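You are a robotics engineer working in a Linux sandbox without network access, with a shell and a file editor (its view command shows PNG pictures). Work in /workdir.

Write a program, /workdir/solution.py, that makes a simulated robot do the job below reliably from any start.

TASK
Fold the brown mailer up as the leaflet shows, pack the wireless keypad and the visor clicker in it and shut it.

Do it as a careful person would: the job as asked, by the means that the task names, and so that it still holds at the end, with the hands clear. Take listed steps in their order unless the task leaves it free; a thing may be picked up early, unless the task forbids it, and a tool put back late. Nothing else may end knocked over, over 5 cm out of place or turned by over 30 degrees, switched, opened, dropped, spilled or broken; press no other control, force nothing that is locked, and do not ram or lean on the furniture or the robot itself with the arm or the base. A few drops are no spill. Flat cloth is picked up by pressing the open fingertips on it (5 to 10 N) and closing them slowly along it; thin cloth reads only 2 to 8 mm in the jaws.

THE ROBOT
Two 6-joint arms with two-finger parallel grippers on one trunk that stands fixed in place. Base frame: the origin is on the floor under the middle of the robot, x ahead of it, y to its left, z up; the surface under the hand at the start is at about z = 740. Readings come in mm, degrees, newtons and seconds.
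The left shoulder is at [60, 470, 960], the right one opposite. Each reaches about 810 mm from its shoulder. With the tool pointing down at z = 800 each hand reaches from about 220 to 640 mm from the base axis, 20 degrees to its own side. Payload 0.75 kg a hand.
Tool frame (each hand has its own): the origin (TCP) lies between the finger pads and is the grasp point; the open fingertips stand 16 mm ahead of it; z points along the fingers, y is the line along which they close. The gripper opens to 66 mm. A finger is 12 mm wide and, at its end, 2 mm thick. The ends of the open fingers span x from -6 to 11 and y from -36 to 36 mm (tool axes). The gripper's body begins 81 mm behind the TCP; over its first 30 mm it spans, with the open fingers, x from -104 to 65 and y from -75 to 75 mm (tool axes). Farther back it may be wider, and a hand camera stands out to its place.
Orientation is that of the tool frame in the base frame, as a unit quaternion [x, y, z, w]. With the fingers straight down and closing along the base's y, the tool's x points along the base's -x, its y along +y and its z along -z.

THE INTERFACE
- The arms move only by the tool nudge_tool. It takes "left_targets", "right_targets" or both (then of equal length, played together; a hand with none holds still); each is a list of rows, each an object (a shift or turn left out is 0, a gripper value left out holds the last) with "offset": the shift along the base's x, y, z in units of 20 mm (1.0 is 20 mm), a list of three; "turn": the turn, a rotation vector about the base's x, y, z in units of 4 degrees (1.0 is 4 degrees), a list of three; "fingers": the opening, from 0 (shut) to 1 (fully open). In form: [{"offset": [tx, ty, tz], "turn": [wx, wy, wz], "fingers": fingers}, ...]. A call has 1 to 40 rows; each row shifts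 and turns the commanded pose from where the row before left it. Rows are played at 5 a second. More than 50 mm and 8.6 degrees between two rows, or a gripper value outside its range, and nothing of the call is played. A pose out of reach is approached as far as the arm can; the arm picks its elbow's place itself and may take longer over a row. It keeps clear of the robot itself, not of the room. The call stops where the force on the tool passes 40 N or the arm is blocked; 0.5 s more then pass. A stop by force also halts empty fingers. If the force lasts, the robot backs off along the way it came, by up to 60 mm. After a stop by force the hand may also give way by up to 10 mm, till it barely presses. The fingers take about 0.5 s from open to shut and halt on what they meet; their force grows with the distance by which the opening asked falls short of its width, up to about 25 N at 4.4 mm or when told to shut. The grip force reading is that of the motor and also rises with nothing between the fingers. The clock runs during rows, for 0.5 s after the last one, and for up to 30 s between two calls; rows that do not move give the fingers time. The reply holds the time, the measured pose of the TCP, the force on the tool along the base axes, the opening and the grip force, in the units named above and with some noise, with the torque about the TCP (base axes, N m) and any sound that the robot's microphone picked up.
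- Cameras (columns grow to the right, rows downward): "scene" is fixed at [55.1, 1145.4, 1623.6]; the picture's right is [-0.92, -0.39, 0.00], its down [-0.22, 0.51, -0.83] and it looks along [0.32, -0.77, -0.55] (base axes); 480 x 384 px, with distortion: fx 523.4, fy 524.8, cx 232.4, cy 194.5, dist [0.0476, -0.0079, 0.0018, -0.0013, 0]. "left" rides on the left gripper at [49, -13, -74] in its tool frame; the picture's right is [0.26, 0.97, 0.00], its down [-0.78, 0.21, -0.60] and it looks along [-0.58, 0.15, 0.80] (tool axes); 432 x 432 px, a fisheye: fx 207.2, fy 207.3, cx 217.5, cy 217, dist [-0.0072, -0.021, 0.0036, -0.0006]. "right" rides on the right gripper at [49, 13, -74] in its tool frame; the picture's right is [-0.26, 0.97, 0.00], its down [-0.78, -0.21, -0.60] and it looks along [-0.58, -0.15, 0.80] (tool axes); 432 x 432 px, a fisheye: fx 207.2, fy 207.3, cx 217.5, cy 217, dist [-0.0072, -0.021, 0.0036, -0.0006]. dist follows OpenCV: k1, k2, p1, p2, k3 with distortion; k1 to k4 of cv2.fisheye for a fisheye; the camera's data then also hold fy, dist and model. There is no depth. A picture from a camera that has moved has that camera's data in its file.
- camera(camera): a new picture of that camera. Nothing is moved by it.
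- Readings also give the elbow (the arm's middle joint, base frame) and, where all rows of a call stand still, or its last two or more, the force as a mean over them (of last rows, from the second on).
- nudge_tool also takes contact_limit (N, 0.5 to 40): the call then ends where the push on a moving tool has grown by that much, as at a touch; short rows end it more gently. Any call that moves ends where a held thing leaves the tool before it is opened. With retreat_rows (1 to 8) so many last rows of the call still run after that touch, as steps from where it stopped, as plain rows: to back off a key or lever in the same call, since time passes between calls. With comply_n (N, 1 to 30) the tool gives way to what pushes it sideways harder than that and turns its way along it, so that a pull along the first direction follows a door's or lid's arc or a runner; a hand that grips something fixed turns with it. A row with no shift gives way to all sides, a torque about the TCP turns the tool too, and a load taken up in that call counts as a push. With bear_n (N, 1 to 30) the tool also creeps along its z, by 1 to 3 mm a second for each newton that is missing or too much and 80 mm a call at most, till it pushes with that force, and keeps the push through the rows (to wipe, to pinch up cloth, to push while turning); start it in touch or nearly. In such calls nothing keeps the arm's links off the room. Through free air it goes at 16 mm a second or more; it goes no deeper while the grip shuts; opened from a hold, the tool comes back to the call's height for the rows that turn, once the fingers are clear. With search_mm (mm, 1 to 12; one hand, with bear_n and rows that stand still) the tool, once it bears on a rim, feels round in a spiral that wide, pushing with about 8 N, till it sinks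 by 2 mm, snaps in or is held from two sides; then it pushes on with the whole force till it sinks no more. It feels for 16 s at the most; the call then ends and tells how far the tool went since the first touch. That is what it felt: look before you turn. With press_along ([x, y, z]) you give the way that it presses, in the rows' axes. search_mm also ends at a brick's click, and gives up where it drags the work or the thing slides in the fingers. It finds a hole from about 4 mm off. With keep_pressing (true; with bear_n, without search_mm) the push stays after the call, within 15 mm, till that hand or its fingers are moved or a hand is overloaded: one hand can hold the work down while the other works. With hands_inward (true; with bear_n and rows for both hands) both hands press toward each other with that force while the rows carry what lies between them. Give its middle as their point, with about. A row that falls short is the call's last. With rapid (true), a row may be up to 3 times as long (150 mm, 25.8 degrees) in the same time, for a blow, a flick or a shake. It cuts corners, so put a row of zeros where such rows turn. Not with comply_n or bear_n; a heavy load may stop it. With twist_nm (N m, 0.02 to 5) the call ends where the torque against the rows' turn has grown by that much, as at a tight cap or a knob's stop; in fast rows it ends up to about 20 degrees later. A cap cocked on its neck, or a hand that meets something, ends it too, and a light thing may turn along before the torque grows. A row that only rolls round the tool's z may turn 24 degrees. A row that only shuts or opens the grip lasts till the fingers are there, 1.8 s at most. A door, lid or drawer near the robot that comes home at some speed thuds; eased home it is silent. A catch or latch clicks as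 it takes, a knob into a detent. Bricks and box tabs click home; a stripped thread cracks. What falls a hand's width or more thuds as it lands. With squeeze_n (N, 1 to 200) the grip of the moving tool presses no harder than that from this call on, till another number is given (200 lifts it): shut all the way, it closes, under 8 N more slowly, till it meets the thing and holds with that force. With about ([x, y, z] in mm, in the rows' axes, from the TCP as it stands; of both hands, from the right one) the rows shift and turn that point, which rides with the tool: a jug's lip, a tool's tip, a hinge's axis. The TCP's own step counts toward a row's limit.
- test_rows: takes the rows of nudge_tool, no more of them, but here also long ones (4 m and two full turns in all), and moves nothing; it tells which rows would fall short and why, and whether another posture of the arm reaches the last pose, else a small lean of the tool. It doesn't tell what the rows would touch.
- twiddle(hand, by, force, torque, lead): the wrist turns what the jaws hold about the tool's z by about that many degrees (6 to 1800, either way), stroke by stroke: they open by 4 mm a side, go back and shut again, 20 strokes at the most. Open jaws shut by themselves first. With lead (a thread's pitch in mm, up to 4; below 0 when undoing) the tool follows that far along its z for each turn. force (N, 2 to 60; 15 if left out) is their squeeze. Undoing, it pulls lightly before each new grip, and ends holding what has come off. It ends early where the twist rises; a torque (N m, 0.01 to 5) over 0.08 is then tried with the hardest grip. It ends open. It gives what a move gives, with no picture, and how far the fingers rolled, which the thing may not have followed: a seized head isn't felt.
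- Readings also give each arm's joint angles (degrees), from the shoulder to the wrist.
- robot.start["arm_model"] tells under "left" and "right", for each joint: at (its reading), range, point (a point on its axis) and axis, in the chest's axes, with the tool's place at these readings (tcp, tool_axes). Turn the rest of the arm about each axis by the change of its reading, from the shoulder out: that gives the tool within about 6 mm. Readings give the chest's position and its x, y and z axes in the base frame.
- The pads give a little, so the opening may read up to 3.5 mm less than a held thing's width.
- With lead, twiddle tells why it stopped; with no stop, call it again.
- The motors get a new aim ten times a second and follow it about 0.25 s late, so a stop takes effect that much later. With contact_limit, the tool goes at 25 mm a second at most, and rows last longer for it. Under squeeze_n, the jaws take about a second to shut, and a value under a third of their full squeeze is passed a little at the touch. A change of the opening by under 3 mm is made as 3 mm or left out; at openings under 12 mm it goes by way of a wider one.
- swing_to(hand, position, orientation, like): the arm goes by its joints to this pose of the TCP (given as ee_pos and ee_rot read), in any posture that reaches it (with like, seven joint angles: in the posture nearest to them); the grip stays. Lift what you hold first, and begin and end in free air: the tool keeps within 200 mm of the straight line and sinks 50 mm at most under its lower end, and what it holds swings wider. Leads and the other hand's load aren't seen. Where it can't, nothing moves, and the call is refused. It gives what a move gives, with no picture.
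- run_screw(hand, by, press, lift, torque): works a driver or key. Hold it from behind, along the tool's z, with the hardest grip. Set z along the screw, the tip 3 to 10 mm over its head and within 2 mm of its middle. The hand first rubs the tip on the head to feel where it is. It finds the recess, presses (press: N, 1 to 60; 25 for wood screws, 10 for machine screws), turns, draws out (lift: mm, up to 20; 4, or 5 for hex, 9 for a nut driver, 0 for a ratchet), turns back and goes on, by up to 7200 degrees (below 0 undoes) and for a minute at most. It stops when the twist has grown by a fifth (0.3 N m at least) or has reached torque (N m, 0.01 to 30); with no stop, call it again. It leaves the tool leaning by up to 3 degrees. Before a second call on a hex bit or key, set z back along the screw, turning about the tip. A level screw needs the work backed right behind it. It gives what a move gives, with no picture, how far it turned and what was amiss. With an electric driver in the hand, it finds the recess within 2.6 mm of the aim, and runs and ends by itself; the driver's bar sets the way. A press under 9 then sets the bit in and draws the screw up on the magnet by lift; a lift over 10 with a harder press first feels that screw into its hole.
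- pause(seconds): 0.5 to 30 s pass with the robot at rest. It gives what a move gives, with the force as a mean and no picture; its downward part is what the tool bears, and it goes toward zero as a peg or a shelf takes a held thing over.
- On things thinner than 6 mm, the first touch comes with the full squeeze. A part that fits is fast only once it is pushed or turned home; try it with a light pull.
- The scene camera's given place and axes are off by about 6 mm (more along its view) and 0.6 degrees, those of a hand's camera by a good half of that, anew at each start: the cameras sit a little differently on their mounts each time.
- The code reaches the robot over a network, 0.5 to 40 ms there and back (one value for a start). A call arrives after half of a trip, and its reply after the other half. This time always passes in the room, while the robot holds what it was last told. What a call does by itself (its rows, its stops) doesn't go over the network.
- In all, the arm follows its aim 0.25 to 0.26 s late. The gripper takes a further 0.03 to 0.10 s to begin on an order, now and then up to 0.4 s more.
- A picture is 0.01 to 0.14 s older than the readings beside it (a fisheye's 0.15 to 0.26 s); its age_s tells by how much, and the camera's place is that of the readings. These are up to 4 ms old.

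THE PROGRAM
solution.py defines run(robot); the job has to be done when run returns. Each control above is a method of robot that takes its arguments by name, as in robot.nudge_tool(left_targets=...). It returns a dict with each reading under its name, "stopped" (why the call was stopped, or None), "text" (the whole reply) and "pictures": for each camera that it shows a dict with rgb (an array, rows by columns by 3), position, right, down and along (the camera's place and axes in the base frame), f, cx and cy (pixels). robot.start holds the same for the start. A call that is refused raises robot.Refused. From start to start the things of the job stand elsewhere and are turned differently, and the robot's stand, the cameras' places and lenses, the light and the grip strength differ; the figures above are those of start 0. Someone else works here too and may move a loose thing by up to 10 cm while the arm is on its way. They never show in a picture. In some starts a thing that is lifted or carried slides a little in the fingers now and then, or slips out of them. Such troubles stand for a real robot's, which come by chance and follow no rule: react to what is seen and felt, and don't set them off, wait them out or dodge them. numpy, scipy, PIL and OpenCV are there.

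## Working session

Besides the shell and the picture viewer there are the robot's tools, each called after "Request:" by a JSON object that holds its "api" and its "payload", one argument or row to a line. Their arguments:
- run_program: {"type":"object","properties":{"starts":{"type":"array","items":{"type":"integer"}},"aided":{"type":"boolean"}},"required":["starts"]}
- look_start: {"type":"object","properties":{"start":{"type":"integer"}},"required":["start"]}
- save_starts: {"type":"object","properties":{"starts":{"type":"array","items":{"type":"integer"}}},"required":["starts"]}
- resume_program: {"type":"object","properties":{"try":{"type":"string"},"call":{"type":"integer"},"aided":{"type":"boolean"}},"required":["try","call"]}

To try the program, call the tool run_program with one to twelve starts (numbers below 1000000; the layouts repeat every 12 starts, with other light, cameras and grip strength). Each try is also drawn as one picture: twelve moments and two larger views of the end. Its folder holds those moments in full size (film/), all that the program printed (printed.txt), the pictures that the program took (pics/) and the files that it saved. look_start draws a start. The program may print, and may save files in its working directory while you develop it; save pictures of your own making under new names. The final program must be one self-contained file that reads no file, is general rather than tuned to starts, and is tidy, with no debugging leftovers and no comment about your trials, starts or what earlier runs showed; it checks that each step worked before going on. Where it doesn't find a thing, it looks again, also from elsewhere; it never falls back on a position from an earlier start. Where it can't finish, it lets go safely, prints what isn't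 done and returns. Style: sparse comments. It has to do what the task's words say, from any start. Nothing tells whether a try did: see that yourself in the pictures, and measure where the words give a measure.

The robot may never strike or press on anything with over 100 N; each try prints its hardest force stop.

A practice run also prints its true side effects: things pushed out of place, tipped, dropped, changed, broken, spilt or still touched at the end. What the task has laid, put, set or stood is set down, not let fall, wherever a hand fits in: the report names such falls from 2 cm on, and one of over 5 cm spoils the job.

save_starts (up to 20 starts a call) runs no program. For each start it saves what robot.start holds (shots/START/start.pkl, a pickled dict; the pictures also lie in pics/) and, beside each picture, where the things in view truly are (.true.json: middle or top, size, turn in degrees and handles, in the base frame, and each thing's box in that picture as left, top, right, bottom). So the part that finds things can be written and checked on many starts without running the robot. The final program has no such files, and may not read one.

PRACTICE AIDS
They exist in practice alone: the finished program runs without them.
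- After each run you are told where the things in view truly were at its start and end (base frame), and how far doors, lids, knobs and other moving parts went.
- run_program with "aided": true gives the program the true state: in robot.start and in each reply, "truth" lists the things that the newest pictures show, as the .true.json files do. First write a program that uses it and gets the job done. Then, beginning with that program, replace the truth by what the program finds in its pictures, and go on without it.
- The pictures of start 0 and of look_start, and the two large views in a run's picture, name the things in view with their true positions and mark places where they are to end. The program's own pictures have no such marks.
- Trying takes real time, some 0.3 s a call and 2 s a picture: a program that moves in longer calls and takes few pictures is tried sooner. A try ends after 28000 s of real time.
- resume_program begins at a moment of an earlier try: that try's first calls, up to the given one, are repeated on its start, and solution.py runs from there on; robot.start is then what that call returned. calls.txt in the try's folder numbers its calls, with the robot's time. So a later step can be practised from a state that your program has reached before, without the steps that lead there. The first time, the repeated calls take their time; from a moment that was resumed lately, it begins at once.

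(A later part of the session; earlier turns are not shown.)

```bash
cd /workdir; wc -l src/* dev/*.py; cat src/l_fold.py
```

```text
   195 src/a_geom.py
    85 src/b_model.py
   138 src/c_fit.py
   269 src/d_arms.py
    45 src/e_calib.py
    96 src/f_shape.py
   124 src/g_world.py
   275 src/h_touch.py
   156 src/i_find.py
   144 src/j_look.py
   272 src/k_move.py
   307 src/l_fold.py
    99 src/m_pack.py
   167 src/m_shut.py
    88 src/z_run.py
    30 dev/base.py
    20 dev/cal1.py
    23 dev/cal2.py
    28 dev/cmp.py
    80 dev/dry.py
    33 dev/e1.py
     7 dev/e10.py
     5 dev/e11.py
     3 dev/e12.py
    25 dev/e13.py
     3 dev/e14.py
    23 dev/e15.py
    41 dev/e2.py
    31 dev/e3.py
    30 dev/e4.py
    34 dev/e5.py
    34 dev/e5_walls.py
    12 dev/e6.py
    30 dev/e7.py
    34 dev/e8.py
    19 dev/e9.py
    10 dev/ed.py
    53 dev/exp.py
    11 dev/ff.py
    46 dev/fit0.py
     9 dev/fk.py
    11 dev/fr1.py
    16 dev/g1.py
    25 dev/g2.py
   124 dev/harness.py
    75 dev/harness_old.py
    12 dev/hk.py
    10 dev/keys.py
    40 dev/kin.py
    10 dev/lg.py
  2460 dev/lib.py
    14 dev/map.py
     6 dev/mk.py
    45 dev/off.py
     9 dev/pp.py
    10 dev/ps.py
    12 dev/r1.py
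     7 dev/r2.py
    17 dev/reg.py
    20 dev/rv.py
    89 dev/s2.py
     2 dev/sd.py
     9 dev/sees.py
    18 dev/sheet.py
    55 dev/st.py
    20 dev/sv.py
    12 dev/t1.py
     7 dev/t10.py
     8 dev/t11.py
     6 dev/t12.py
    32 dev/t13.py
    12 dev/t14.py
    14 dev/t15.py
     8 dev/t16.py
    28 dev/t17.py
     7 dev/t18.py
    13 dev/t19.py
     9 dev/t2.py
     6 dev/t20.py
    11 dev/t21.py
    13 dev/t22.py
     8 dev/t23.py
    10 dev/t24.py
     5 dev/t25.py
    18 dev/t26.py
    10 dev/t3.py
    10 dev/t4.py
     5 dev/t5.py
     8 dev/t6.py
     7 dev/t7.py
    17 dev/t8.py
    11 dev/t9.py
    19 dev/top.py
    31 dev/vis.py
    18 dev/vs.py
    21 dev/vt.py
     3 dev/x.py
  6637 total


# ------------------------------------------------------ folding the walls

CREEP = 8  # seconds for which a crease is held so that it keeps more of its bend


class Builder(Mover):
    """Steps two to five of the leaflet."""

    def __init__(self, hands):
        super().__init__(hands)
        self.bending, self.done, self.strokes = (), set(), Counter()
        self.clicks = {}  # how many had been heard before each side wall was rolled

    def wait(self, seconds):
        self.hands.wait(seconds)

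    def stays(self, name, good, least):
        """Whether a crease keeps enough of its bend; less will do once it has had three strokes."""
        return self.angle(name) >= (good if self.strokes[self.named(name)] < 3 else least)

    def begin(self, hand, *creases):
        """Notes which creases a hand is about to bend, and brings the mailer back if it has drifted."""
        self.employ(hand)
        self.bending = [self.named(name) for name in creases]
        for _ in range(2):
            if self.astray(self.spot) and self.angle("lid") < 13:
                self.park(*HANDS)
                try:
                    self.move_to(self.spot)
                except Trouble as trouble:
                    print("The mailer stays where it is:", trouble)
                    break
        self.employ(hand)

    def move_to(self, target):
        """Slides the mailer, by a finished side wall if it has one."""
        H = self.hands
        if not self.locked:
            self.slide([between(self.M, target, t) for t in np.linspace(0, 1, 17)])
            return self.see()

        def grip(tilt, slant):
            return tip_at(np.array([85.0, -12, 44]), rot(1, tilt) @ rot(0, slant) @ lean(0, 180, -90))

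        hand = min(self.locked, key=lambda h: SIDE[h] * self.M[1, 3])
        self.employ(hand)
        T = grip(*self.choose(hand, stances((0,), (12, 20, 28)), lambda *s: [(grip(*s), {})], 40.0))
        self.reach(hand, shifted(T, 30 * UP), 15 * UP, 40.0)
        self.go(hand, [T])
        if 6 < H.grip(hand, 0.0) < 16:
            H.joint_path(hand, [target @ inv(self.M) @ self.placed(T)])
            self.M = target
            self.go(hand, [shifted(T, 2 * UP), T])
            H.settle(hand, 1.5, 2)
        H.grip(hand, 40.0)
        self.go(hand, [shifted(T, 55 * UP)])
        self.see()

    def lift(self, stroke, creases, high, tries=4):
        """Hooks a flap up till it stays off the table. Returns whether it does."""
        for _ in range(tries):
            self.hook(*stroke)
            self.see(*creases)
            if high():
                return True
            if self.astray(self.spot, 14, 4.5):
                raise Trouble("the mailer has slipped")
        return False

    def back_wall(self):
        H, hand, creases = self.hands, "right", ("back", "right back ear")
        self.begin(hand, *creases)
        if not self.stays("back", 70, 60):
            self.hold(55, -30, 43, 70, 0)
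            self.see()
            if self.angle("back") < 5.5 and not self.lift(BACK_HOOK, creases, lambda: self.angle("back") > 5.5):
                raise Trouble("the back wall does not lift")
            self.strokes["back"] += 1
            first = max(self.angle("back") - 20, 0)
            T, z = fork_pose(first, 66, 146, 44), 0.0
            self.reach(hand, shifted(T, 0 if first else 9 * UP), (25, 0, 0) if first else 40 * UP, 66.0)
            if not first:
                H.touch(hand)
                z = max(self.fingertip(hand, -UP)[2], -3) + 1.5
            self.go(hand, [shifted(T, (z + 1) * UP)] + [shifted(fork_pose(first, 66, x, 44), z * UP) for x in (140, 72)], 5)
            for low, high, opening in ((first + 10, 70, 66), (70, 112, 9), (112, 130, 30)):
                H[hand].opening, angles = opening, np.linspace(low, high, 7)
                self.go(hand, [fork_pose(a, opening) for a in angles], 8, [arc_point(0, (0, 1, 0), a + 90, a / 18) for a in angles])
            self.wait(CREEP)
            T = fork_pose(75, 30)
            self.go(hand, [fork_pose(a, 30) for a in (115, 100, 85)] + [T, shifted(T, (0, 12, 0)), shifted(T, (80, 15, 35))])
            self.angles["back"] = 73.0
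            self.see(*creases)
            self.let_go(self.holder)
        if not self.stays("back", 70, 60):
            raise Trouble("the back wall does not stay up")

    def front_wall(self):
        hand, crease, way, stance = "right", (60, -HALF_Y, 0), (0, -1, 0), (-11, -90)
        creases = "front", "left front ear", "right front ear"
        self.begin(hand, *creases)
        if self.angle("front") < 14:
            self.hold(-50, -8, 43, -9, 228)
            self.see()
            if not self.lift(FRONT_HOOK, ["front"], lambda: self.angle("front") > 14):
                raise Trouble("the front wall does not lift")
            self.let_go(self.holder)

        def opening(angle):
            return float(np.interp(angle, (100, 130), (66, 30)))

        def shove(angle):
            return shove_pose(crease, way, stance, angle, WALL, min(16, angle / 2.5), 14, opening(angle))

        if not self.stays("front", 88, 76):
            self.begin(hand, *creases)
            self.hold(-15, 33, 30, 37, 140)
            self.see("front")
            self.strokes["front"] += 1
            forth, back = np.linspace(max(self.angle("front"), 20), 160, 22), np.arange(160, 69, -10)
            self.reach(hand, shifted(shove(forth[0]), (0, -9, 0)), 30 * UP, 66.0)
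            self.go(hand, [shove(a) for a in forth], 8, [arc_point(0, way, a + 90, min(a / 20, 6)) for a in forth], [opening(a) for a in forth])
            self.wait(CREEP)
            self.go(hand, [shove(a) for a in back] + [hook_pose(crease, way, stance, 75, 85, pitch=15)], 8, None, [opening(a) for a in back] + [66])
            self.angles.update(zip(creases, (95.0, -40.0, -40.0)))
            self.park(*HANDS)
            self.see(*creases, "back")
        if not self.stays("front", 88, 76):
            raise Trouble("the front wall does not stay up")

    def ear(self, name):
        hand, now = self.worker, self.mirrored(self.angles)

        def push(angle, *change):
            return ear_pose({**now, name: angle}, name, change)

        def face(angle):
            return unfold(np.eye(4), {**now, name: angle})[name][:3, 2]

        def plan(*change):
            return [(shifted(push(first, *change), back - 7 * face(first)), {})] + [(push(a, *change), {name: a}) for a in (first, 50, 100, 142)]

        first = self.angle(name)
        back = np.array([18, 0, 28]) - 3 * face(first)
        change = self.choose(hand, stances((0, -8, -16, 8, -24), (0, -10, 10), (0, -20, 20, -45)), plan, 0.0, [name], 1.0)
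        self.reach(hand, shifted(push(first, *change), -7 * face(first)), back)
        angles = np.linspace(first, 142, 18)
        self.go(hand, [push(a, *change) for a in angles], 8, [face(a) * max(a, 0) / 45 for a in angles])
        self.wait(CREEP)
        self.go(hand, [push(a, *change) for a in np.linspace(142, 65, 8)] + [shifted(push(65, *change), (25, 0, 25))])
        self.angles[self.named(name)] = 84.0
        self.see(*EARS, name.split()[1])

    def ears(self, hand):
        self.park(*HANDS)
        self.begin(hand, *EARS, "back", "front")
        for name in EARS:
            if self.angle(name) < 78:
                self.hold_middle()
                self.ear(name)
            if self.angle(name) < 70:
                raise Trouble(f"the {self.named(name)} does not stay in")

    def hold_middle(self):
        if not self.hands[self.holder].holding:
            self.hold(*((-23, -9, 11, 53, 143) if self.locked else (-18, -15, 24, 0, 177)), 20)
            self.see()

    def hold_wall(self):
        self.bear(self.holder, tip_at(np.array([-76.0, 0, 66]), lean(45, 0, -90)), 12, (-10, 0, 15))

    @property
    def side(self):
        return [self.angle(name) for name in SIDE_CREASES]

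    def raise_side(self):
        """Lifts the side's flap and bends it up at its foot."""
        hand = self.worker
        if edge_height(self.side) < 14 and not self.lift(SIDE_HOOK, SIDE_CREASES, lambda: edge_height(self.side) > 14):
            raise Trouble(f"the {hand} side wall does not lift")
        first = np.interp(edge_height(self.side), [edge_height(row) for row in RAISE[:3]], (0, 1, 2))
        rows = [row_at(RAISE, u) for u in np.linspace(first + 0.2, 4, 16)]
        stance = self.choose(hand, stances((0, 10, -10), (90, -90)), lambda *s: [(curl_pose(*row, None, *s), side_angles(row)) for row in rows[::5]],
                             0.0, SIDE_CREASES, 1.0)
        T = curl_pose(*self.side, 30, None, *stance)
        self.reach(hand, shifted(T, (9, 0, -2)), (12, 0, 30))
        self.go(hand, [T] + [curl_pose(*row, None, *stance) for row in rows], 6)
        self.wait(4)
        poses = [curl_pose(*row_at(RAISE, u), None, *stance) for u in np.linspace(4, 1.7, 8)]
        self.go(hand, poses + [shifted(poses[-1], (25, 0, 0))])
        self.angles.update(self.mirrored(side_angles((48, 4, 15))))
        self.see(*SIDE_CREASES, closely=True)

    def curl_side(self):
        """Bends the narrow top of the side wall, which would else stay straight."""
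        H, hand = self.hands, self.worker
        stance = self.choose(hand, stances((0, 10, -10), (90, -90)), lambda *s: [(curl_pose(*row, 15, *s), side_angles(row)) for row in CURL],
                             0.0, SIDE_CREASES, 1.0)
        self.reach(hand, shifted(curl_pose(*self.side, 48, 15, *stance), -6 * inner_face(self.side)), (45, 0, 10))
        rows = [row_at(CURL, u) for u in np.linspace(np.clip((self.side[0] - 50) / 40, 0.1, 1), 4, 17)]
        self.go(hand, [curl_pose(*row, 15, *stance) for row in rows], 4, [inner_face(row) * (4 if i < 4 else 9) for i, row in enumerate(rows)])
        self.snap('curl')  # DEV
        self.wait(CREEP)
        T = self.planned(H[hand].target)
        self.go(hand, [shifted(T, (12, 0, 12)), shifted(T, (60, 0, 25))], 5)
        self.angles.update(self.mirrored(side_angles((50, 34, 12))))
        self.done.add(hand + " top")
        self.park(*HANDS)
        self.see(*SIDE_CREASES, "back", "front", closely=True)

    def hold_upright(self):
        """Holds the mailer by its far back ear, which also pulls the back wall upright."""
        H, hand, R, first = self.hands, self.holder, lean(58, 15, 0), self.angle("back")
        T = ear_press_pose(first, R)
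        self.reach(hand, shifted(T, 6 * UP), (-10, 0, 25))
        H.touch(hand)
        sunk = (at(self.planned(H[hand].T), TIP) - at(T, TIP))[2] * UP
        forces = np.linspace(6, 9 + 2.5 * min(self.strokes[self.worker + " inner"], 2), 8)
        self.go(hand, [shifted(ear_press_pose(a, R), sunk) for a in np.linspace(first, 85.5, 8)], 4, [-f * UP for f in forces])
        self.angles.update(self.mirrored({"back": 87.0, "left back ear": 70.0}))

    def roll_side(self):
        """Rolls the inner wall over the ears and brings it against the outer one."""
        hand, (rise, top, inner) = self.worker, self.side
        if top + inner < 85:
            first = min(np.interp(sum(self.side) + 15, ROLL[:, :3].sum(1), np.arange(len(ROLL))), 1.9)
            rows = [(*self.side, 14, 40)] + [row_at(ROLL, u) for u in np.linspace(first, 5, 18)[1:]]
            back = -28 * inner_face(self.side) + 15 * UP
        else:  # a wall that has sprung back is first pushed upright from outside
            rows = [(a, top, inner - 14, 12 + 0.45 * (90 - a), slack) for a, slack in zip(np.linspace(rise, 90, 7), (12, 2, 0, 0, -1, -2, -3))]
            rows += list(np.linspace(rows[-1], ROLL[-1], 7)[1:])
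            back = -45 * roll_pose(*rows[0])[0][:3, 2]
        poses, openings = zip(*[roll_pose(*row) for row in rows])
        self.reach(hand, shifted(poses[0], 0.3 * back), 0.7 * back, openings[0])
        self.go(hand, poses, 6, None, openings)
        self.angles.update(self.mirrored(side_angles((90, 72, 108))))
        self.wait(CREEP)
        self.snap('u5')  # DEV
        T, wide, openings = poses[-1], openings[-1], np.linspace(openings[-1], 11, 7)[1:]
        out = T[:3, 1] * np.sign(T[0, 1])
        self.go(hand, [shifted(T, out * (wide - o) / 2) for o in openings], 3, [-4 * UP] * 6, openings)

    def seat_side(self, clicks):
        """Pinches the wall flat and strokes it downward till its tabs click into their slots."""
        H, hand = self.hands, self.worker
        for _ in range(3):
            width = H.grip(hand, 0.0)
            self.snap('close')  # DEV
            if not 11.5 < width < 25:
                break
            H.grip(hand, width + 7)
            T = self.planned(H[hand].T)
            self.go(hand, [shifted(T, (0, 0, max(18 - at(T, TIP)[2], -9)))], 3, [-3 * UP])
        T = self.planned(H[hand].T)
        for share, squeeze in ((0.4, 10), (0.7, 15), (0.7, 200)):
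            if H.clicks == clicks and width < 25:
                H.grip(hand, 0.0, squeeze_n=squeeze)
                self.go(hand, [shifted(T, share * (7 - at(T, TIP)[2]) * UP)], 3, [(-2, 0, -min(squeeze, 17))])
                self.wait(1)
                self.snap(f'S{squeeze}')  # DEV
                H.press(hand, 0)
        H.grip(hand, min(width + 32, 66), squeeze_n=200)
        self.go(hand, [shifted(T, 70 * UP)])

    def pinch_side(self):
        """Takes a side wall that is rolled in already between the fingers."""
        T = tip_at(np.array([HALF_X - 4, -8, 30]), rot(0, 12) @ lean(0, 180, -90))
        self.reach(self.worker, shifted(T, (-8, 0, 45)), 15 * UP, 66.0)
        self.go(self.worker, [shifted(T, (-8, 0, 0))])
        self.go(self.worker, [T], 2, None, [20.0])

    def side_wall(self, hand):
        H = self.hands
        if self.locked and self.angles[hand + " outer"] < 33:
            self.ears(hand)  # holding the mailer by an ear turns that out, where it would jam the wall
        self.begin(hand, *SIDE_CREASES, "back")
        if hand not in self.locked:
            for tries in range(3):
                if self.side[0] < 33:
                    self.hold_middle()
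                    self.raise_side()
            if self.side[0] < 33:
                raise Trouble(f"the {hand} side wall does not stay up")
            if hand + " top" not in self.done:
                if self.locked:
                    self.park(self.holder)
                self.hold_wall() if self.locked else self.hold_middle()
                self.curl_side()
            self.hold_wall() if self.locked else self.hold_upright()
            self.strokes[hand + " inner"] += 1
            clicks = self.clicks.setdefault(hand, H.clicks)
            self.roll_side() if sum(self.side) < 225 else self.pinch_side()
            self.seat_side(clicks)
            if H.clicks > clicks:
                self.angles.update(self.mirrored(side_angles((90, 82, 98))))
            self.see(*SIDE_CREASES, closely=H.clicks == clicks, unsure=H.clicks == clicks)
            if H.clicks == clicks or self.side[0] < 66:
                raise Trouble(f"the {hand} side wall does not lock")
            self.locked += (hand,)
        self.bear(hand, tip_at(np.array([76.0, 0, 67]), lean(45, 180, 90)), 15, (10, 0, 15))
        H.press(hand, 27)
        self.wait(1)
        self.angles.update(self.mirrored({**side_angles((90, 93, 87)), **dict.fromkeys(EARS, 90.0)}))
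        self.park(*HANDS)
        self.see("back", "front")
```

```bash
cd /workdir; cat src/h_touch.py src/j_look.py
```

```text
# ------------------------------------------------------ touching the card
# Strokes are planned in the mailer's frame as if the right hand worked and the left one held.

def finger_tip(R, opening, way):
    """The pad's end of the finger that stands farthest along a way."""
    return TIP + (0, opening / 2 * np.sign(R[:, 1] @ way), 0)


def arc_point(crease, way, angle, r):
    return np.asarray(crease, float) + r * (cos(angle) * np.asarray(way, float) + sin(angle) * UP)


def row_at(table, u):
    return [np.interp(u, np.arange(len(table)), column) for column in table.T]


class Folder(World):
    """Reaching for the card, holding it and pushing it."""

    worker, holder = "right", "left"

    def employ(self, hand):
        self.worker, self.holder = hand, OTHER[hand]

    @property
    def frame(self):
        return self.M @ np.diag([SIDE[self.worker], 1, 1, 1])

    def placed(self, T):
        return self.frame @ T @ np.diag([1, SIDE[self.worker], 1, 1])

    def planned(self, T):
        return inv(self.frame) @ T @ np.diag([1, SIDE[self.worker], 1, 1])

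    def named(self, name):
        side, _, rest = name.partition(" ")
        return OTHER[side] + " " + rest if rest and self.worker == "left" else name

    def mirrored(self, angles):
        return {self.named(name): angle for name, angle in angles.items()}

    def angle(self, name):
        return self.angles.get(self.named(name), 0.0)

    def rate(self, hand, steps, opening=0.0, touch=(), room=None):
        """The least clearance along steps of (pose, crease angles); the fingers may meet the touched panels."""
        arm, room, worst, last = self.hands[hand], room or self.room(hand), FAR, None
        touch = [self.named(name) for name in touch]
        path = [arm.solve(self.placed(T), 3) for T, _ in steps]
        for q, (_, angles) in zip(path, steps):
            if q is None or last is not None and np.abs(q - last).max() > 170:
                return -np.inf
            parts, frames, last = arm_parts(arm, q, opening), self.frames(**self.mirrored(angles)), q
            worst = min(worst, room(parts), gap_to(parts[:2], card_points(frames, touch)) + 3,
                        gap_to(parts[2:7], card_points(frames)) - 3, q[4], 1.5 * (163 - q[2]), 3 * (q[2] - 17))
        return worst

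    def choose(self, hand, options, plan, opening=0.0, touch=(), enough=3.0):
        """The first option whose plan leaves enough room, or else the roomiest."""
        room, best, most = self.room(hand), None, -7.0
        for option in options:
            gap = self.rate(hand, plan(*option), opening, touch, room)
            if gap > most:
                best, most = option, gap
            if gap >= enough:
                break
        if best is None:
            raise Trouble(f"the {hand} hand has no room")
        if best != options[0] or most < enough: print('  choose', hand, best, round(most, 1))  # DEV
        return best

    def reach(self, hand, T, back, opening=0.0):
        """Brings a hand exactly to a pose, from a little way back."""
        H = self.hands
        if H[hand].opening != opening:
            if H.grip(hand, opening) > opening + 1.7 and not opening:
                raise Trouble(f"the {hand} hand has caught something")
        self.travel(hand, H.joint_path(hand, [self.placed(shifted(T, back))])[0])
        H.move(hand, self.placed(T), 8)
        H.settle(hand)

    def go(self, hand, poses, step=8.0, forces=None, openings=None, brace=0.0):
        """Moves through poses, with a force exerted and an opening at each. The other hand may brace against it."""
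        H, path, extras = self.hands, [], [np.r_[self.hands[hand].push, self.hands[hand].opening]]
        for i, T in enumerate(poses):
            line = H.line(hand, self.placed(T), step, path[-1] if path else None)
            path += line
            extra = np.r_[self.frame[:3, :3] @ (np.zeros(3) if forces is None else forces[i]),
                          H[hand].opening if openings is None else openings[i]]
            extras += list(np.linspace(extras[-1], extra, len(line) + 1)[1:])
        extras = np.array(extras[1:])
        paths, pushes, mate = {hand: H.joint_path(hand, path)}, {hand: extras[:, :3]}, H[OTHER[hand]]
        if brace:
            paths[mate.hand], pushes[mate.hand] = [mate.goal] * len(path), mate.push * UP - brace * extras[:, :3] * (1, 1, 0)
        H.run(paths, 1, pushes, openings={hand: extras[:, 3]})

    def trace(self, hand, poses, openings=None, most=16.0):
        """Moves through poses one by one, pushing as hard as it takes to keep up with them."""
        arm = self.hands[hand]
        force = self.frame[:3, :3].T @ arm.push
        for i, T in enumerate(poses):
            for _ in range(3):
                arm.goal, arm.way = arm.q, np.zeros(6)
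                self.go(hand, [T], 20, [force], openings and [openings[i]])
                miss = at(arm.target, TIP) - at(arm.T, TIP)
                force = force + 0.6 * self.frame[:3, :3].T @ arm.stiffness() @ miss
                force *= min(1, most / (norm(force) + 1e-9))
                if norm(miss) < 3.5:
                    break
            if norm(miss) > 14:
                raise Trouble(f"the {hand} hand is held back")
            if _ == 2: print('   trace', i, self.frame[:3, :3].T @ miss, force)  # DEV

    def bear(self, hand, T, newtons, back=(0, 0, 30)):
        """Sets the shut fingers on something and presses down."""
        self.reach(hand, shifted(T, 5 * UP), back)
        if not self.hands.touch(hand):
            raise Trouble(f"the {hand} hand does not feel what it is to press")
        self.hands.press(hand, newtons, True)

    def hold(self, x, y, tilt, toward, roll, newtons=19, shifts=((0, 0),), later=()):
        """Holds the mailer down by its floor, clear of where its flaps are now and will be later."""
        def plan(shift, *stance):
            return [(tip_against(np.array([x + shift[0], y + shift[1], CARD]), -UP, lean(*stance)), angles) for angles in ({}, *later)]

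        options = stances(shifts, (tilt, tilt + 5, tilt - 5), (toward, toward - 10, toward + 10), (roll, roll - 15, roll + 15))
        self.bear(self.holder, plan(*self.choose(self.holder, options, plan, 0.0, ["floor"]))[0][0], newtons)

    def let_go(self, hand):
        self.hands.press(hand, 0)
        self.hands.move(hand, shifted(self.hands[hand].target, 25 * UP), 8)

    def park(self, *hands):
        for hand in sorted(hands, key=lambda h: self.hands[h].push.any()):
            if self.hands[hand].push.any():
                self.let_go(hand)
            self.look_from(hand, self.lookout(hand))

    def look_from(self, hand, q):
        arm = self.hands[hand]
        if np.abs(arm.goal - q).max() > 4 or arm.lost:
            self.travel(hand, q, still=1)
        if arm.opening < 66 and not arm.load:
            self.hands.grip(hand, 66.0)

    def fingertip(self, hand, way):
        T = self.planned(self.hands[hand].T)
        return at(T, finger_tip(T[:3, :3], self.hands[hand].opening, way))

    def hook(self, crease, way, length, top, stance, preload, pace):
        """Lifts a flap off the table by the friction of a pad on its edge, and lets it go again."""
        H, hand, way = self.hands, self.worker, np.asarray(way, float)
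        self.reach(hand, hook_pose(crease, way, stance, 0, length + 4, 7), 35 * UP, 66.0)
        down = 6 * UP * H.touch(hand, most=14)
        z = max(self.fingertip(hand, way)[2], -4)
        toward = (self.fingertip(self.holder, way) - self.fingertip(hand, way)) * (1, 1, 0)
        skew = toward / abs(toward @ way) + way  # a push straight at the holding hand does not turn the mailer
        self.go(hand, [hook_pose(crease, way, stance, 0, r, z) for r in (length + 1, length - 2)], 2,
                [-down - 3 * way, -down + 15 * (skew - way)], brace=0.4)
        r = np.clip((self.fingertip(hand, way) - crease) @ way, length - 6, length + 2)
        angles = np.r_[np.degrees(np.array([0, 1.5, 3]) / length), np.linspace(350 / length, top, 8)]
        loads = [np.interp(a, (0, 8, 25, 60), (14, preload, preload, 0.45 * preload)) for a in angles]
        self.go(hand, [hook_pose(crease, way, stance, a, r, z) for a in angles], pace,
                [arc_point(0, way, a, -f) + f * cos(a) * skew + arc_point(0, way, a + 90, a / 18) for a, f in zip(angles, loads)], brace=0.5)
        p = self.fingertip(hand, way) - crease; print(f'  hook z {z:.1f} in {r - length:.1f} up {np.hypot(p @ way, p[2] - z) - length:.1f}', down[2])  # DEV
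        T = hook_pose(crease, way, stance, 30, length + 26, z, 10)
        self.go(hand, [hook_pose(crease, way, stance, top, length + 7, z), T, shifted(T, 45 * UP)], brace=1.0)


FINGERS = surface([(Solid(*FINGER.slices, step=2.0), T) for _, T in hand_parts(np.eye(4), 0)[:2]])


def behind(angles, name, xy, R):
    """The pose in which the shut fingers, their tip at a place of the blank, meet a panel's outer face."""
    F = unfold(np.eye(4), angles)[name]
    T = tip_at(at(F, (*xy, 0)), R)
    P = at(inv(F) @ T, FINGERS)
    return shifted(T, -F[:3, 2] * P[depth_in(PANELS[name][3], P[:, :2]) > 0, 2].max(initial=0))


def behind_edge(angle, length, pitch, depth):
    """The angle and radius of a fingertip whose face, at a pitch, bears on a flap's edge."""
    slant = min(angle + pitch, 90)
    r, lag = length - 3 - depth * sin(slant), depth * cos(slant) + CARD / 2
    return angle - heading((r, lag)), np.hypot(r, lag)


def shove_pose(crease, way, stance, angle, length, pitch=14.0, depth=14.0, opening=66.0):
    """The open hand with its outer finger behind a flap's edge."""
    return hook_pose(crease, way, stance, *behind_edge(angle, length, pitch, depth), CARD / 2, pitch, opening)


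def hook_pose(crease, way, stance, angle, r, z=0.0, pitch=None, opening=66.0):
    """The open hand with its outer fingertip on an arc round a crease. A stance is a lean along the crease and a roll."""
    sideways, roll = stance
    pitch = 9 + 0.35 * min(angle, 32) if pitch is None else pitch
    R = turn(np.cross(UP, way) * pitch) @ turn(np.multiply(way, sideways)) @ lean(0, heading(np.negative(way)), roll)
    return tip_at(arc_point(crease, way, angle, r) + z * UP, R, finger_tip(R, opening, way))


# The back wall's angle: the fork's slope against it, its slant toward the lid and how far its roll trails.
FORK = np.array([(0, 30, 0, 0), (10, 30, 0, 9), (20, 27, 0, 6), (40, 20, 8, 5), (60, 10, 14, 5), (70, 3, 18, 2),
                 (85, -6, 21, 0), (105, -8, 22, 3), (112, -8, 23, 7), (132, -13, 28, 33)], float)


def fork_pose(angle, opening=66.0, x=74.0, r=45.0):
    """The right hand, coming from the side, with one finger under the back wall."""
    slope, slant, trail = [np.interp(angle, FORK[:, 0], column) for column in FORK.T[1:]]
    along, face, across = [arc_point(0, (0, 1, 0), angle + a, 1) for a in (0, 90, 90 - trail)]
    R = aim(-cos(slope) * (sin(slant) * along + (cos(slant), 0, 0)) - sin(slope) * face, across)
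    return tip_at(r * along - CARD / 2 * face + (x, HALF_Y, CARD / 2), R, finger_tip(R, opening, -face))


# An ear's angle, and the tilt, heading and roll of the finger that pushes it.
EARS = {"right back ear": np.array([(0, 52, 175, 40), (145, 46, 158, 40)], float),
        "right front ear": np.array([(-45, 28, 198, 66), (30, 50, 177, 66)], float)}


def ear_pose(angles, name, change):
    stance = [np.interp(angles[name], EARS[name][:, 0], column) for column in EARS[name].T[1:]]
    return behind(angles, name, (123, 76.5 if "back" in name else -76.5), lean(*np.add(stance, change)))


def wing_pose(angles, change):
    return behind(angles, "right wing", (118, 166), lean(*np.add((70, 206 - 0.3 * angles["right wing"], 82), change)))


SIDE_CREASES = ("right outer", "right top", "right inner")

# The side wall's three creases, the tool's tilt, and the room left behind the outer wall.
RAISE = np.array([(0, 2, 10, 30), (15, 6, 25, 30), (45, 6, 25, 33), (70, 6, 25, 36), (90, 6, 25, 40)], float)
CURL = np.array([(50, 2, 18, 48), (90, 4, 22, 45), (91, 14, 32, 42), (90, 45, 35, 38), (75, 70, 35, 34)], float)
ROLL = np.array([(50, 42, 18, 14, 40), (68, 55, 30, 14, 22), (88, 75, 32, 12, 1), (90, 86, 36, 6, -3),
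                 (90, 88, 48, 0, -3), (90, 90, 56, -5, 1)], float)


def side_angles(row):
    return dict(zip(SIDE_CREASES, row))


def edge_height(row):
    return np.dot((60.8, 7, 58.7), sin(np.cumsum(row[:3])))


def inner_face(row):
    return arc_point(0, (1, 0, 0), sum(row[:3]) + 90, 1)


def curl_pose(rise, top, inner, tilt, r=None, slant=0.0, roll=90.0, y=0.0):
    """The shut hand with its leading finger on the inner wall: on its face at a radius, or else behind its edge."""
    F, R = unfold(np.eye(4), side_angles((rise, top, inner)))["right inner"], rot(1, tilt) @ rot(0, slant) @ lean(0, 180, roll)
    out = R[:, 1] * np.sign(R[0, 1])
    if r:
        lead = at(F, (156.3 + r, y, 0))
    else:
        lead = arc_point(at(F, (156.3, y, CARD / 2)), (1, 0, 0), *behind_edge(rise + top + inner, 58.7, tilt - 21, 13))
    lead += out * 2 * (out @ F[:3, 2] < 0)
    lead[2] = max(lead[2], 5)
    return tip_at(lead, R)


def roll_pose(rise, top, inner, tilt, slack, r=48.0, slant=12.0, y=-8.0):
    """The pose and opening with one finger on the inner wall and the other behind the outer one."""
    T, F = curl_pose(rise, top, inner, tilt, r, slant, -90, y), unfold(np.eye(4), side_angles([rise]))["right outer"]
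    out = T[:3, 1] * np.sign(T[0, 1])
    opening = np.clip((F[:3, 3] - at(T, TIP)) @ F[:3, 2] / min(out @ F[:3, 2], -0.01) + slack, 0, 64)
    return shifted(T, out * opening / 2), opening


def ear_press_pose(back, R, r=40.0):
    """The shut fingers lying across the sloping edge of the far back ear."""
    edge = at(unfold(np.eye(4), {"back": back, "left back ear": 88})["left back ear"], (-85 - r, 132 - 0.625 * r, CARD / 2))
    return tip_at(edge + 5.5 * UP, R, TIP - (0, 0, 12))


# ---------------------------------------------------------- keeping track

SURVEY = np.array([(55, 8, 74, 0, 92, 55), (42, 0, 85, 0, 58, 25), (30, -3, 90, 0, 80, 30), (5, -3, 90, 0, 80, 5)], float)
BLOCKS = {name: Solid((0, -w / 2, w / 2, -l / 2, l / 2), (h, -w / 2, w / 2, -l / 2, l / 2), step=8.0)
          for name, ((w, l, h), _) in ITEMS.items()}


# The shapes in which a side wall and the lid come to rest.
SHAPES = {"right outer": [side_angles(row) for row in ((3, 2, 8), (48, 4, 15), (50, 36, 14), (52, 52, 62), (90, 88, 92))],
          "tuck": [{"lid": lid, "tuck": tuck} for lid, tuck in ((9, 66), (52, 70), (90, 89))]}


def showing_blank(views, place):
    """Those views whose cameras can be located against the flat blank."""
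    frames, good = unfold(on_table(*place), {}), []
    for view in views:
        believed = view.T
        count, share = locate_camera(view, frames)
        view.T = believed
        good += [view] * bool(count > 90 and share > 0.6)
    return good


class Watcher(Folder):
    """Finding the things and following the mailer's shape."""

    table, scene, locked = None, None, ()

    def look_round(self, shift=0.0):
        H, views = self.hands, []
        for q in SURVEY - (shift, 0, 0, 0, 0, shift):
            H.run({h: H.arc(h, q) for h in HANDS}, 2)
            views += [H.look(h) for h in HANDS]
        return views

    def calibrate_on(self, views, place):
        place, residual = calibrate(self.hands, showing_blank(views, place), place)
        for view in views:
            view.T = self.hands.camera_pose(view, self.hands[view.camera].error)
        self.M = on_table(*place)
        self.table, leaflet = find_table(views, self.M)
        self.obstacles["leaflet"] = ROUND_LEAFLET, leaflet
        return place, residual

    def survey(self):
        """Finds the blank, the table, the leaflet and the items, and calibrates the arms on the blank."""
        H = self.hands
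        for h in HANDS:
            H.swing(h, np.r_[min(H[h].angles[0], 50), SURVEY[-1, 1:5], min(H[h].angles[5], 50)])
        for shift in (0, 8, 25):
            views = self.look_round(shift)
            guesses = sorted(map(guess_blank, views[:6]), reverse=True)
            place = next((place for _, place in guesses if len(showing_blank(views, place)) >= 3), None)
            if place is None:
                continue
            place, _ = self.calibrate_on(views, place)
            for h in HANDS:
                room = self.room(h)
                for q in viewpoints(H[h], self.M, 9, lambda q: room(arm_parts(H[h], q)) > 24):
                    self.travel(h, q, 22)
                    H.send({h: [H[h].told]}, 1)
                    views.append(H.look(h))
                self.travel(h, PARK, 22)
            place, residual = self.calibrate_on(views, place)
            print('calibrated', place, round(residual, 2), len(views))  # DEV
            if residual < 0.55 and len(showing_blank(views[8:], place)) >= 11:
                for name in ITEMS:
                    self.note(name, find_item(name, views))
                return
        raise Trouble("the flat mailer is not to be seen")

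    def note(self, name, place):
        self.obstacles.pop(name, None)
        if place is not None:
            self.obstacles[name] = BLOCKS[name], on_table(*place)

    def whereabouts(self, name):
        """Where an item was last seen; if it is lost, it is sought all over the table."""
        for shift in (0, 20):
            if name not in self.obstacles:
                for h in HANDS:
                    self.travel(h, SURVEY[-1])
                self.note(name, find_item(name, self.look_round(shift)))
        if name not in self.obstacles:
            raise Trouble(f"the {name} is not to be seen")
        return self.obstacles[name][1]

    def views(self, closely=False):
        """Pictures from where the hands are and from the scene camera; closely, first from above the front."""
        H, views = self.hands, []
        if closely:
            self.look_from(self.worker, self.lookout(self.worker, 1))
            views.append(H.look(self.worker))
            self.park(self.worker)
        views += [H.look(h) for h in HANDS]
        if self.scene is not None:
            views.append(H.look("scene"))
            views[-1].T = self.scene
        things = list(self.obstacles.values()) + [(BLOCKS[name], self.M @ place) for name, place in self.contents.items()]
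        for view in views:
            weigh(view, self.table, things, self.M[:3, 3])
        return views

    def state(self, shape=()):
        angles = {**self.angles, **self.mirrored(dict(shape))}
        return np.array([*self.M[:2, 3], heading(self.M[:, 0])] + [angles.get(name, 0.0) for name in CREASES])

    def see_blank(self):
        """Finds the flat blank anew, and the scene camera's place by it."""
        self.scene, flat = None, np.zeros(len(CREASES))
        views, spread = self.views(), np.r_[10, 10, 5, flat + 0.1]
        fits = [fit_mailer(views, [self.state()], spread)]
        if fits[0][1] < 0.6:
            fits += [fit_mailer(views, [np.r_[guess_blank(view)[1], flat]], spread) for view in views]
        x, share = max(fits, key=lambda fit: fit[1])
        if share < 0.4:
            raise Trouble("the flat mailer is not to be seen")
        self.M = on_table(*x[:3])
        scene = self.hands.look("scene")
        count, share = locate_camera(scene, self.frames(), 12)
        self.scene = scene.T if count > 120 and share > 0.55 else None
        print('blank', self.M[:2, 3], round(heading(self.M[:, 0]), 1), 'scene', count, round(share, 2))  # DEV

    def see(self, *free, closely=False, unsure=False, parked=True):
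        """Measures the mailer's place and its creases; the free ones may be far from where they are expected."""
        self.park(*[h for h in HANDS if parked and not self.hands[h].push.any()])
        priors = [self.state()] + [self.state(shape) for name in free if unsure for shape in SHAPES.get(name, ())]
        doubt = 35.0 if unsure and len(priors) == 1 else 18.0
        fixed = [name for name in CREASES if name.split()[0] in self.locked and "wing" not in name]
        views, creases = self.views(closely), np.array([doubt if self.named(name) in free else 0.3 if name in fixed else 3.0 for name in CREASES])
        x, share = fit_mailer(views, priors, np.r_[5, 5, 2.5, creases])
        for spread in (np.r_[18, 18, 8, creases], np.r_[5, 5, 2.5, 2 * creases + 6], np.r_[45, 45, 16, creases]):
            if share < 0.55:
                x, share = max((x, share), fit_mailer(views, priors, spread), key=lambda fit: fit[1])
        self.share = share  # DEV
        if share < 0.3:
            raise Trouble("the mailer is not to be seen")
        self.M, self.angles = on_table(*x[:3]), dict(zip(CREASES, x[3:]))

    def astray(self, target, mm=12.0, degrees=3.5):
        miss = inv(target) @ self.M
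        return norm(miss[:2, 3]) > mm or abs(heading(miss[:, 0])) > degrees
```

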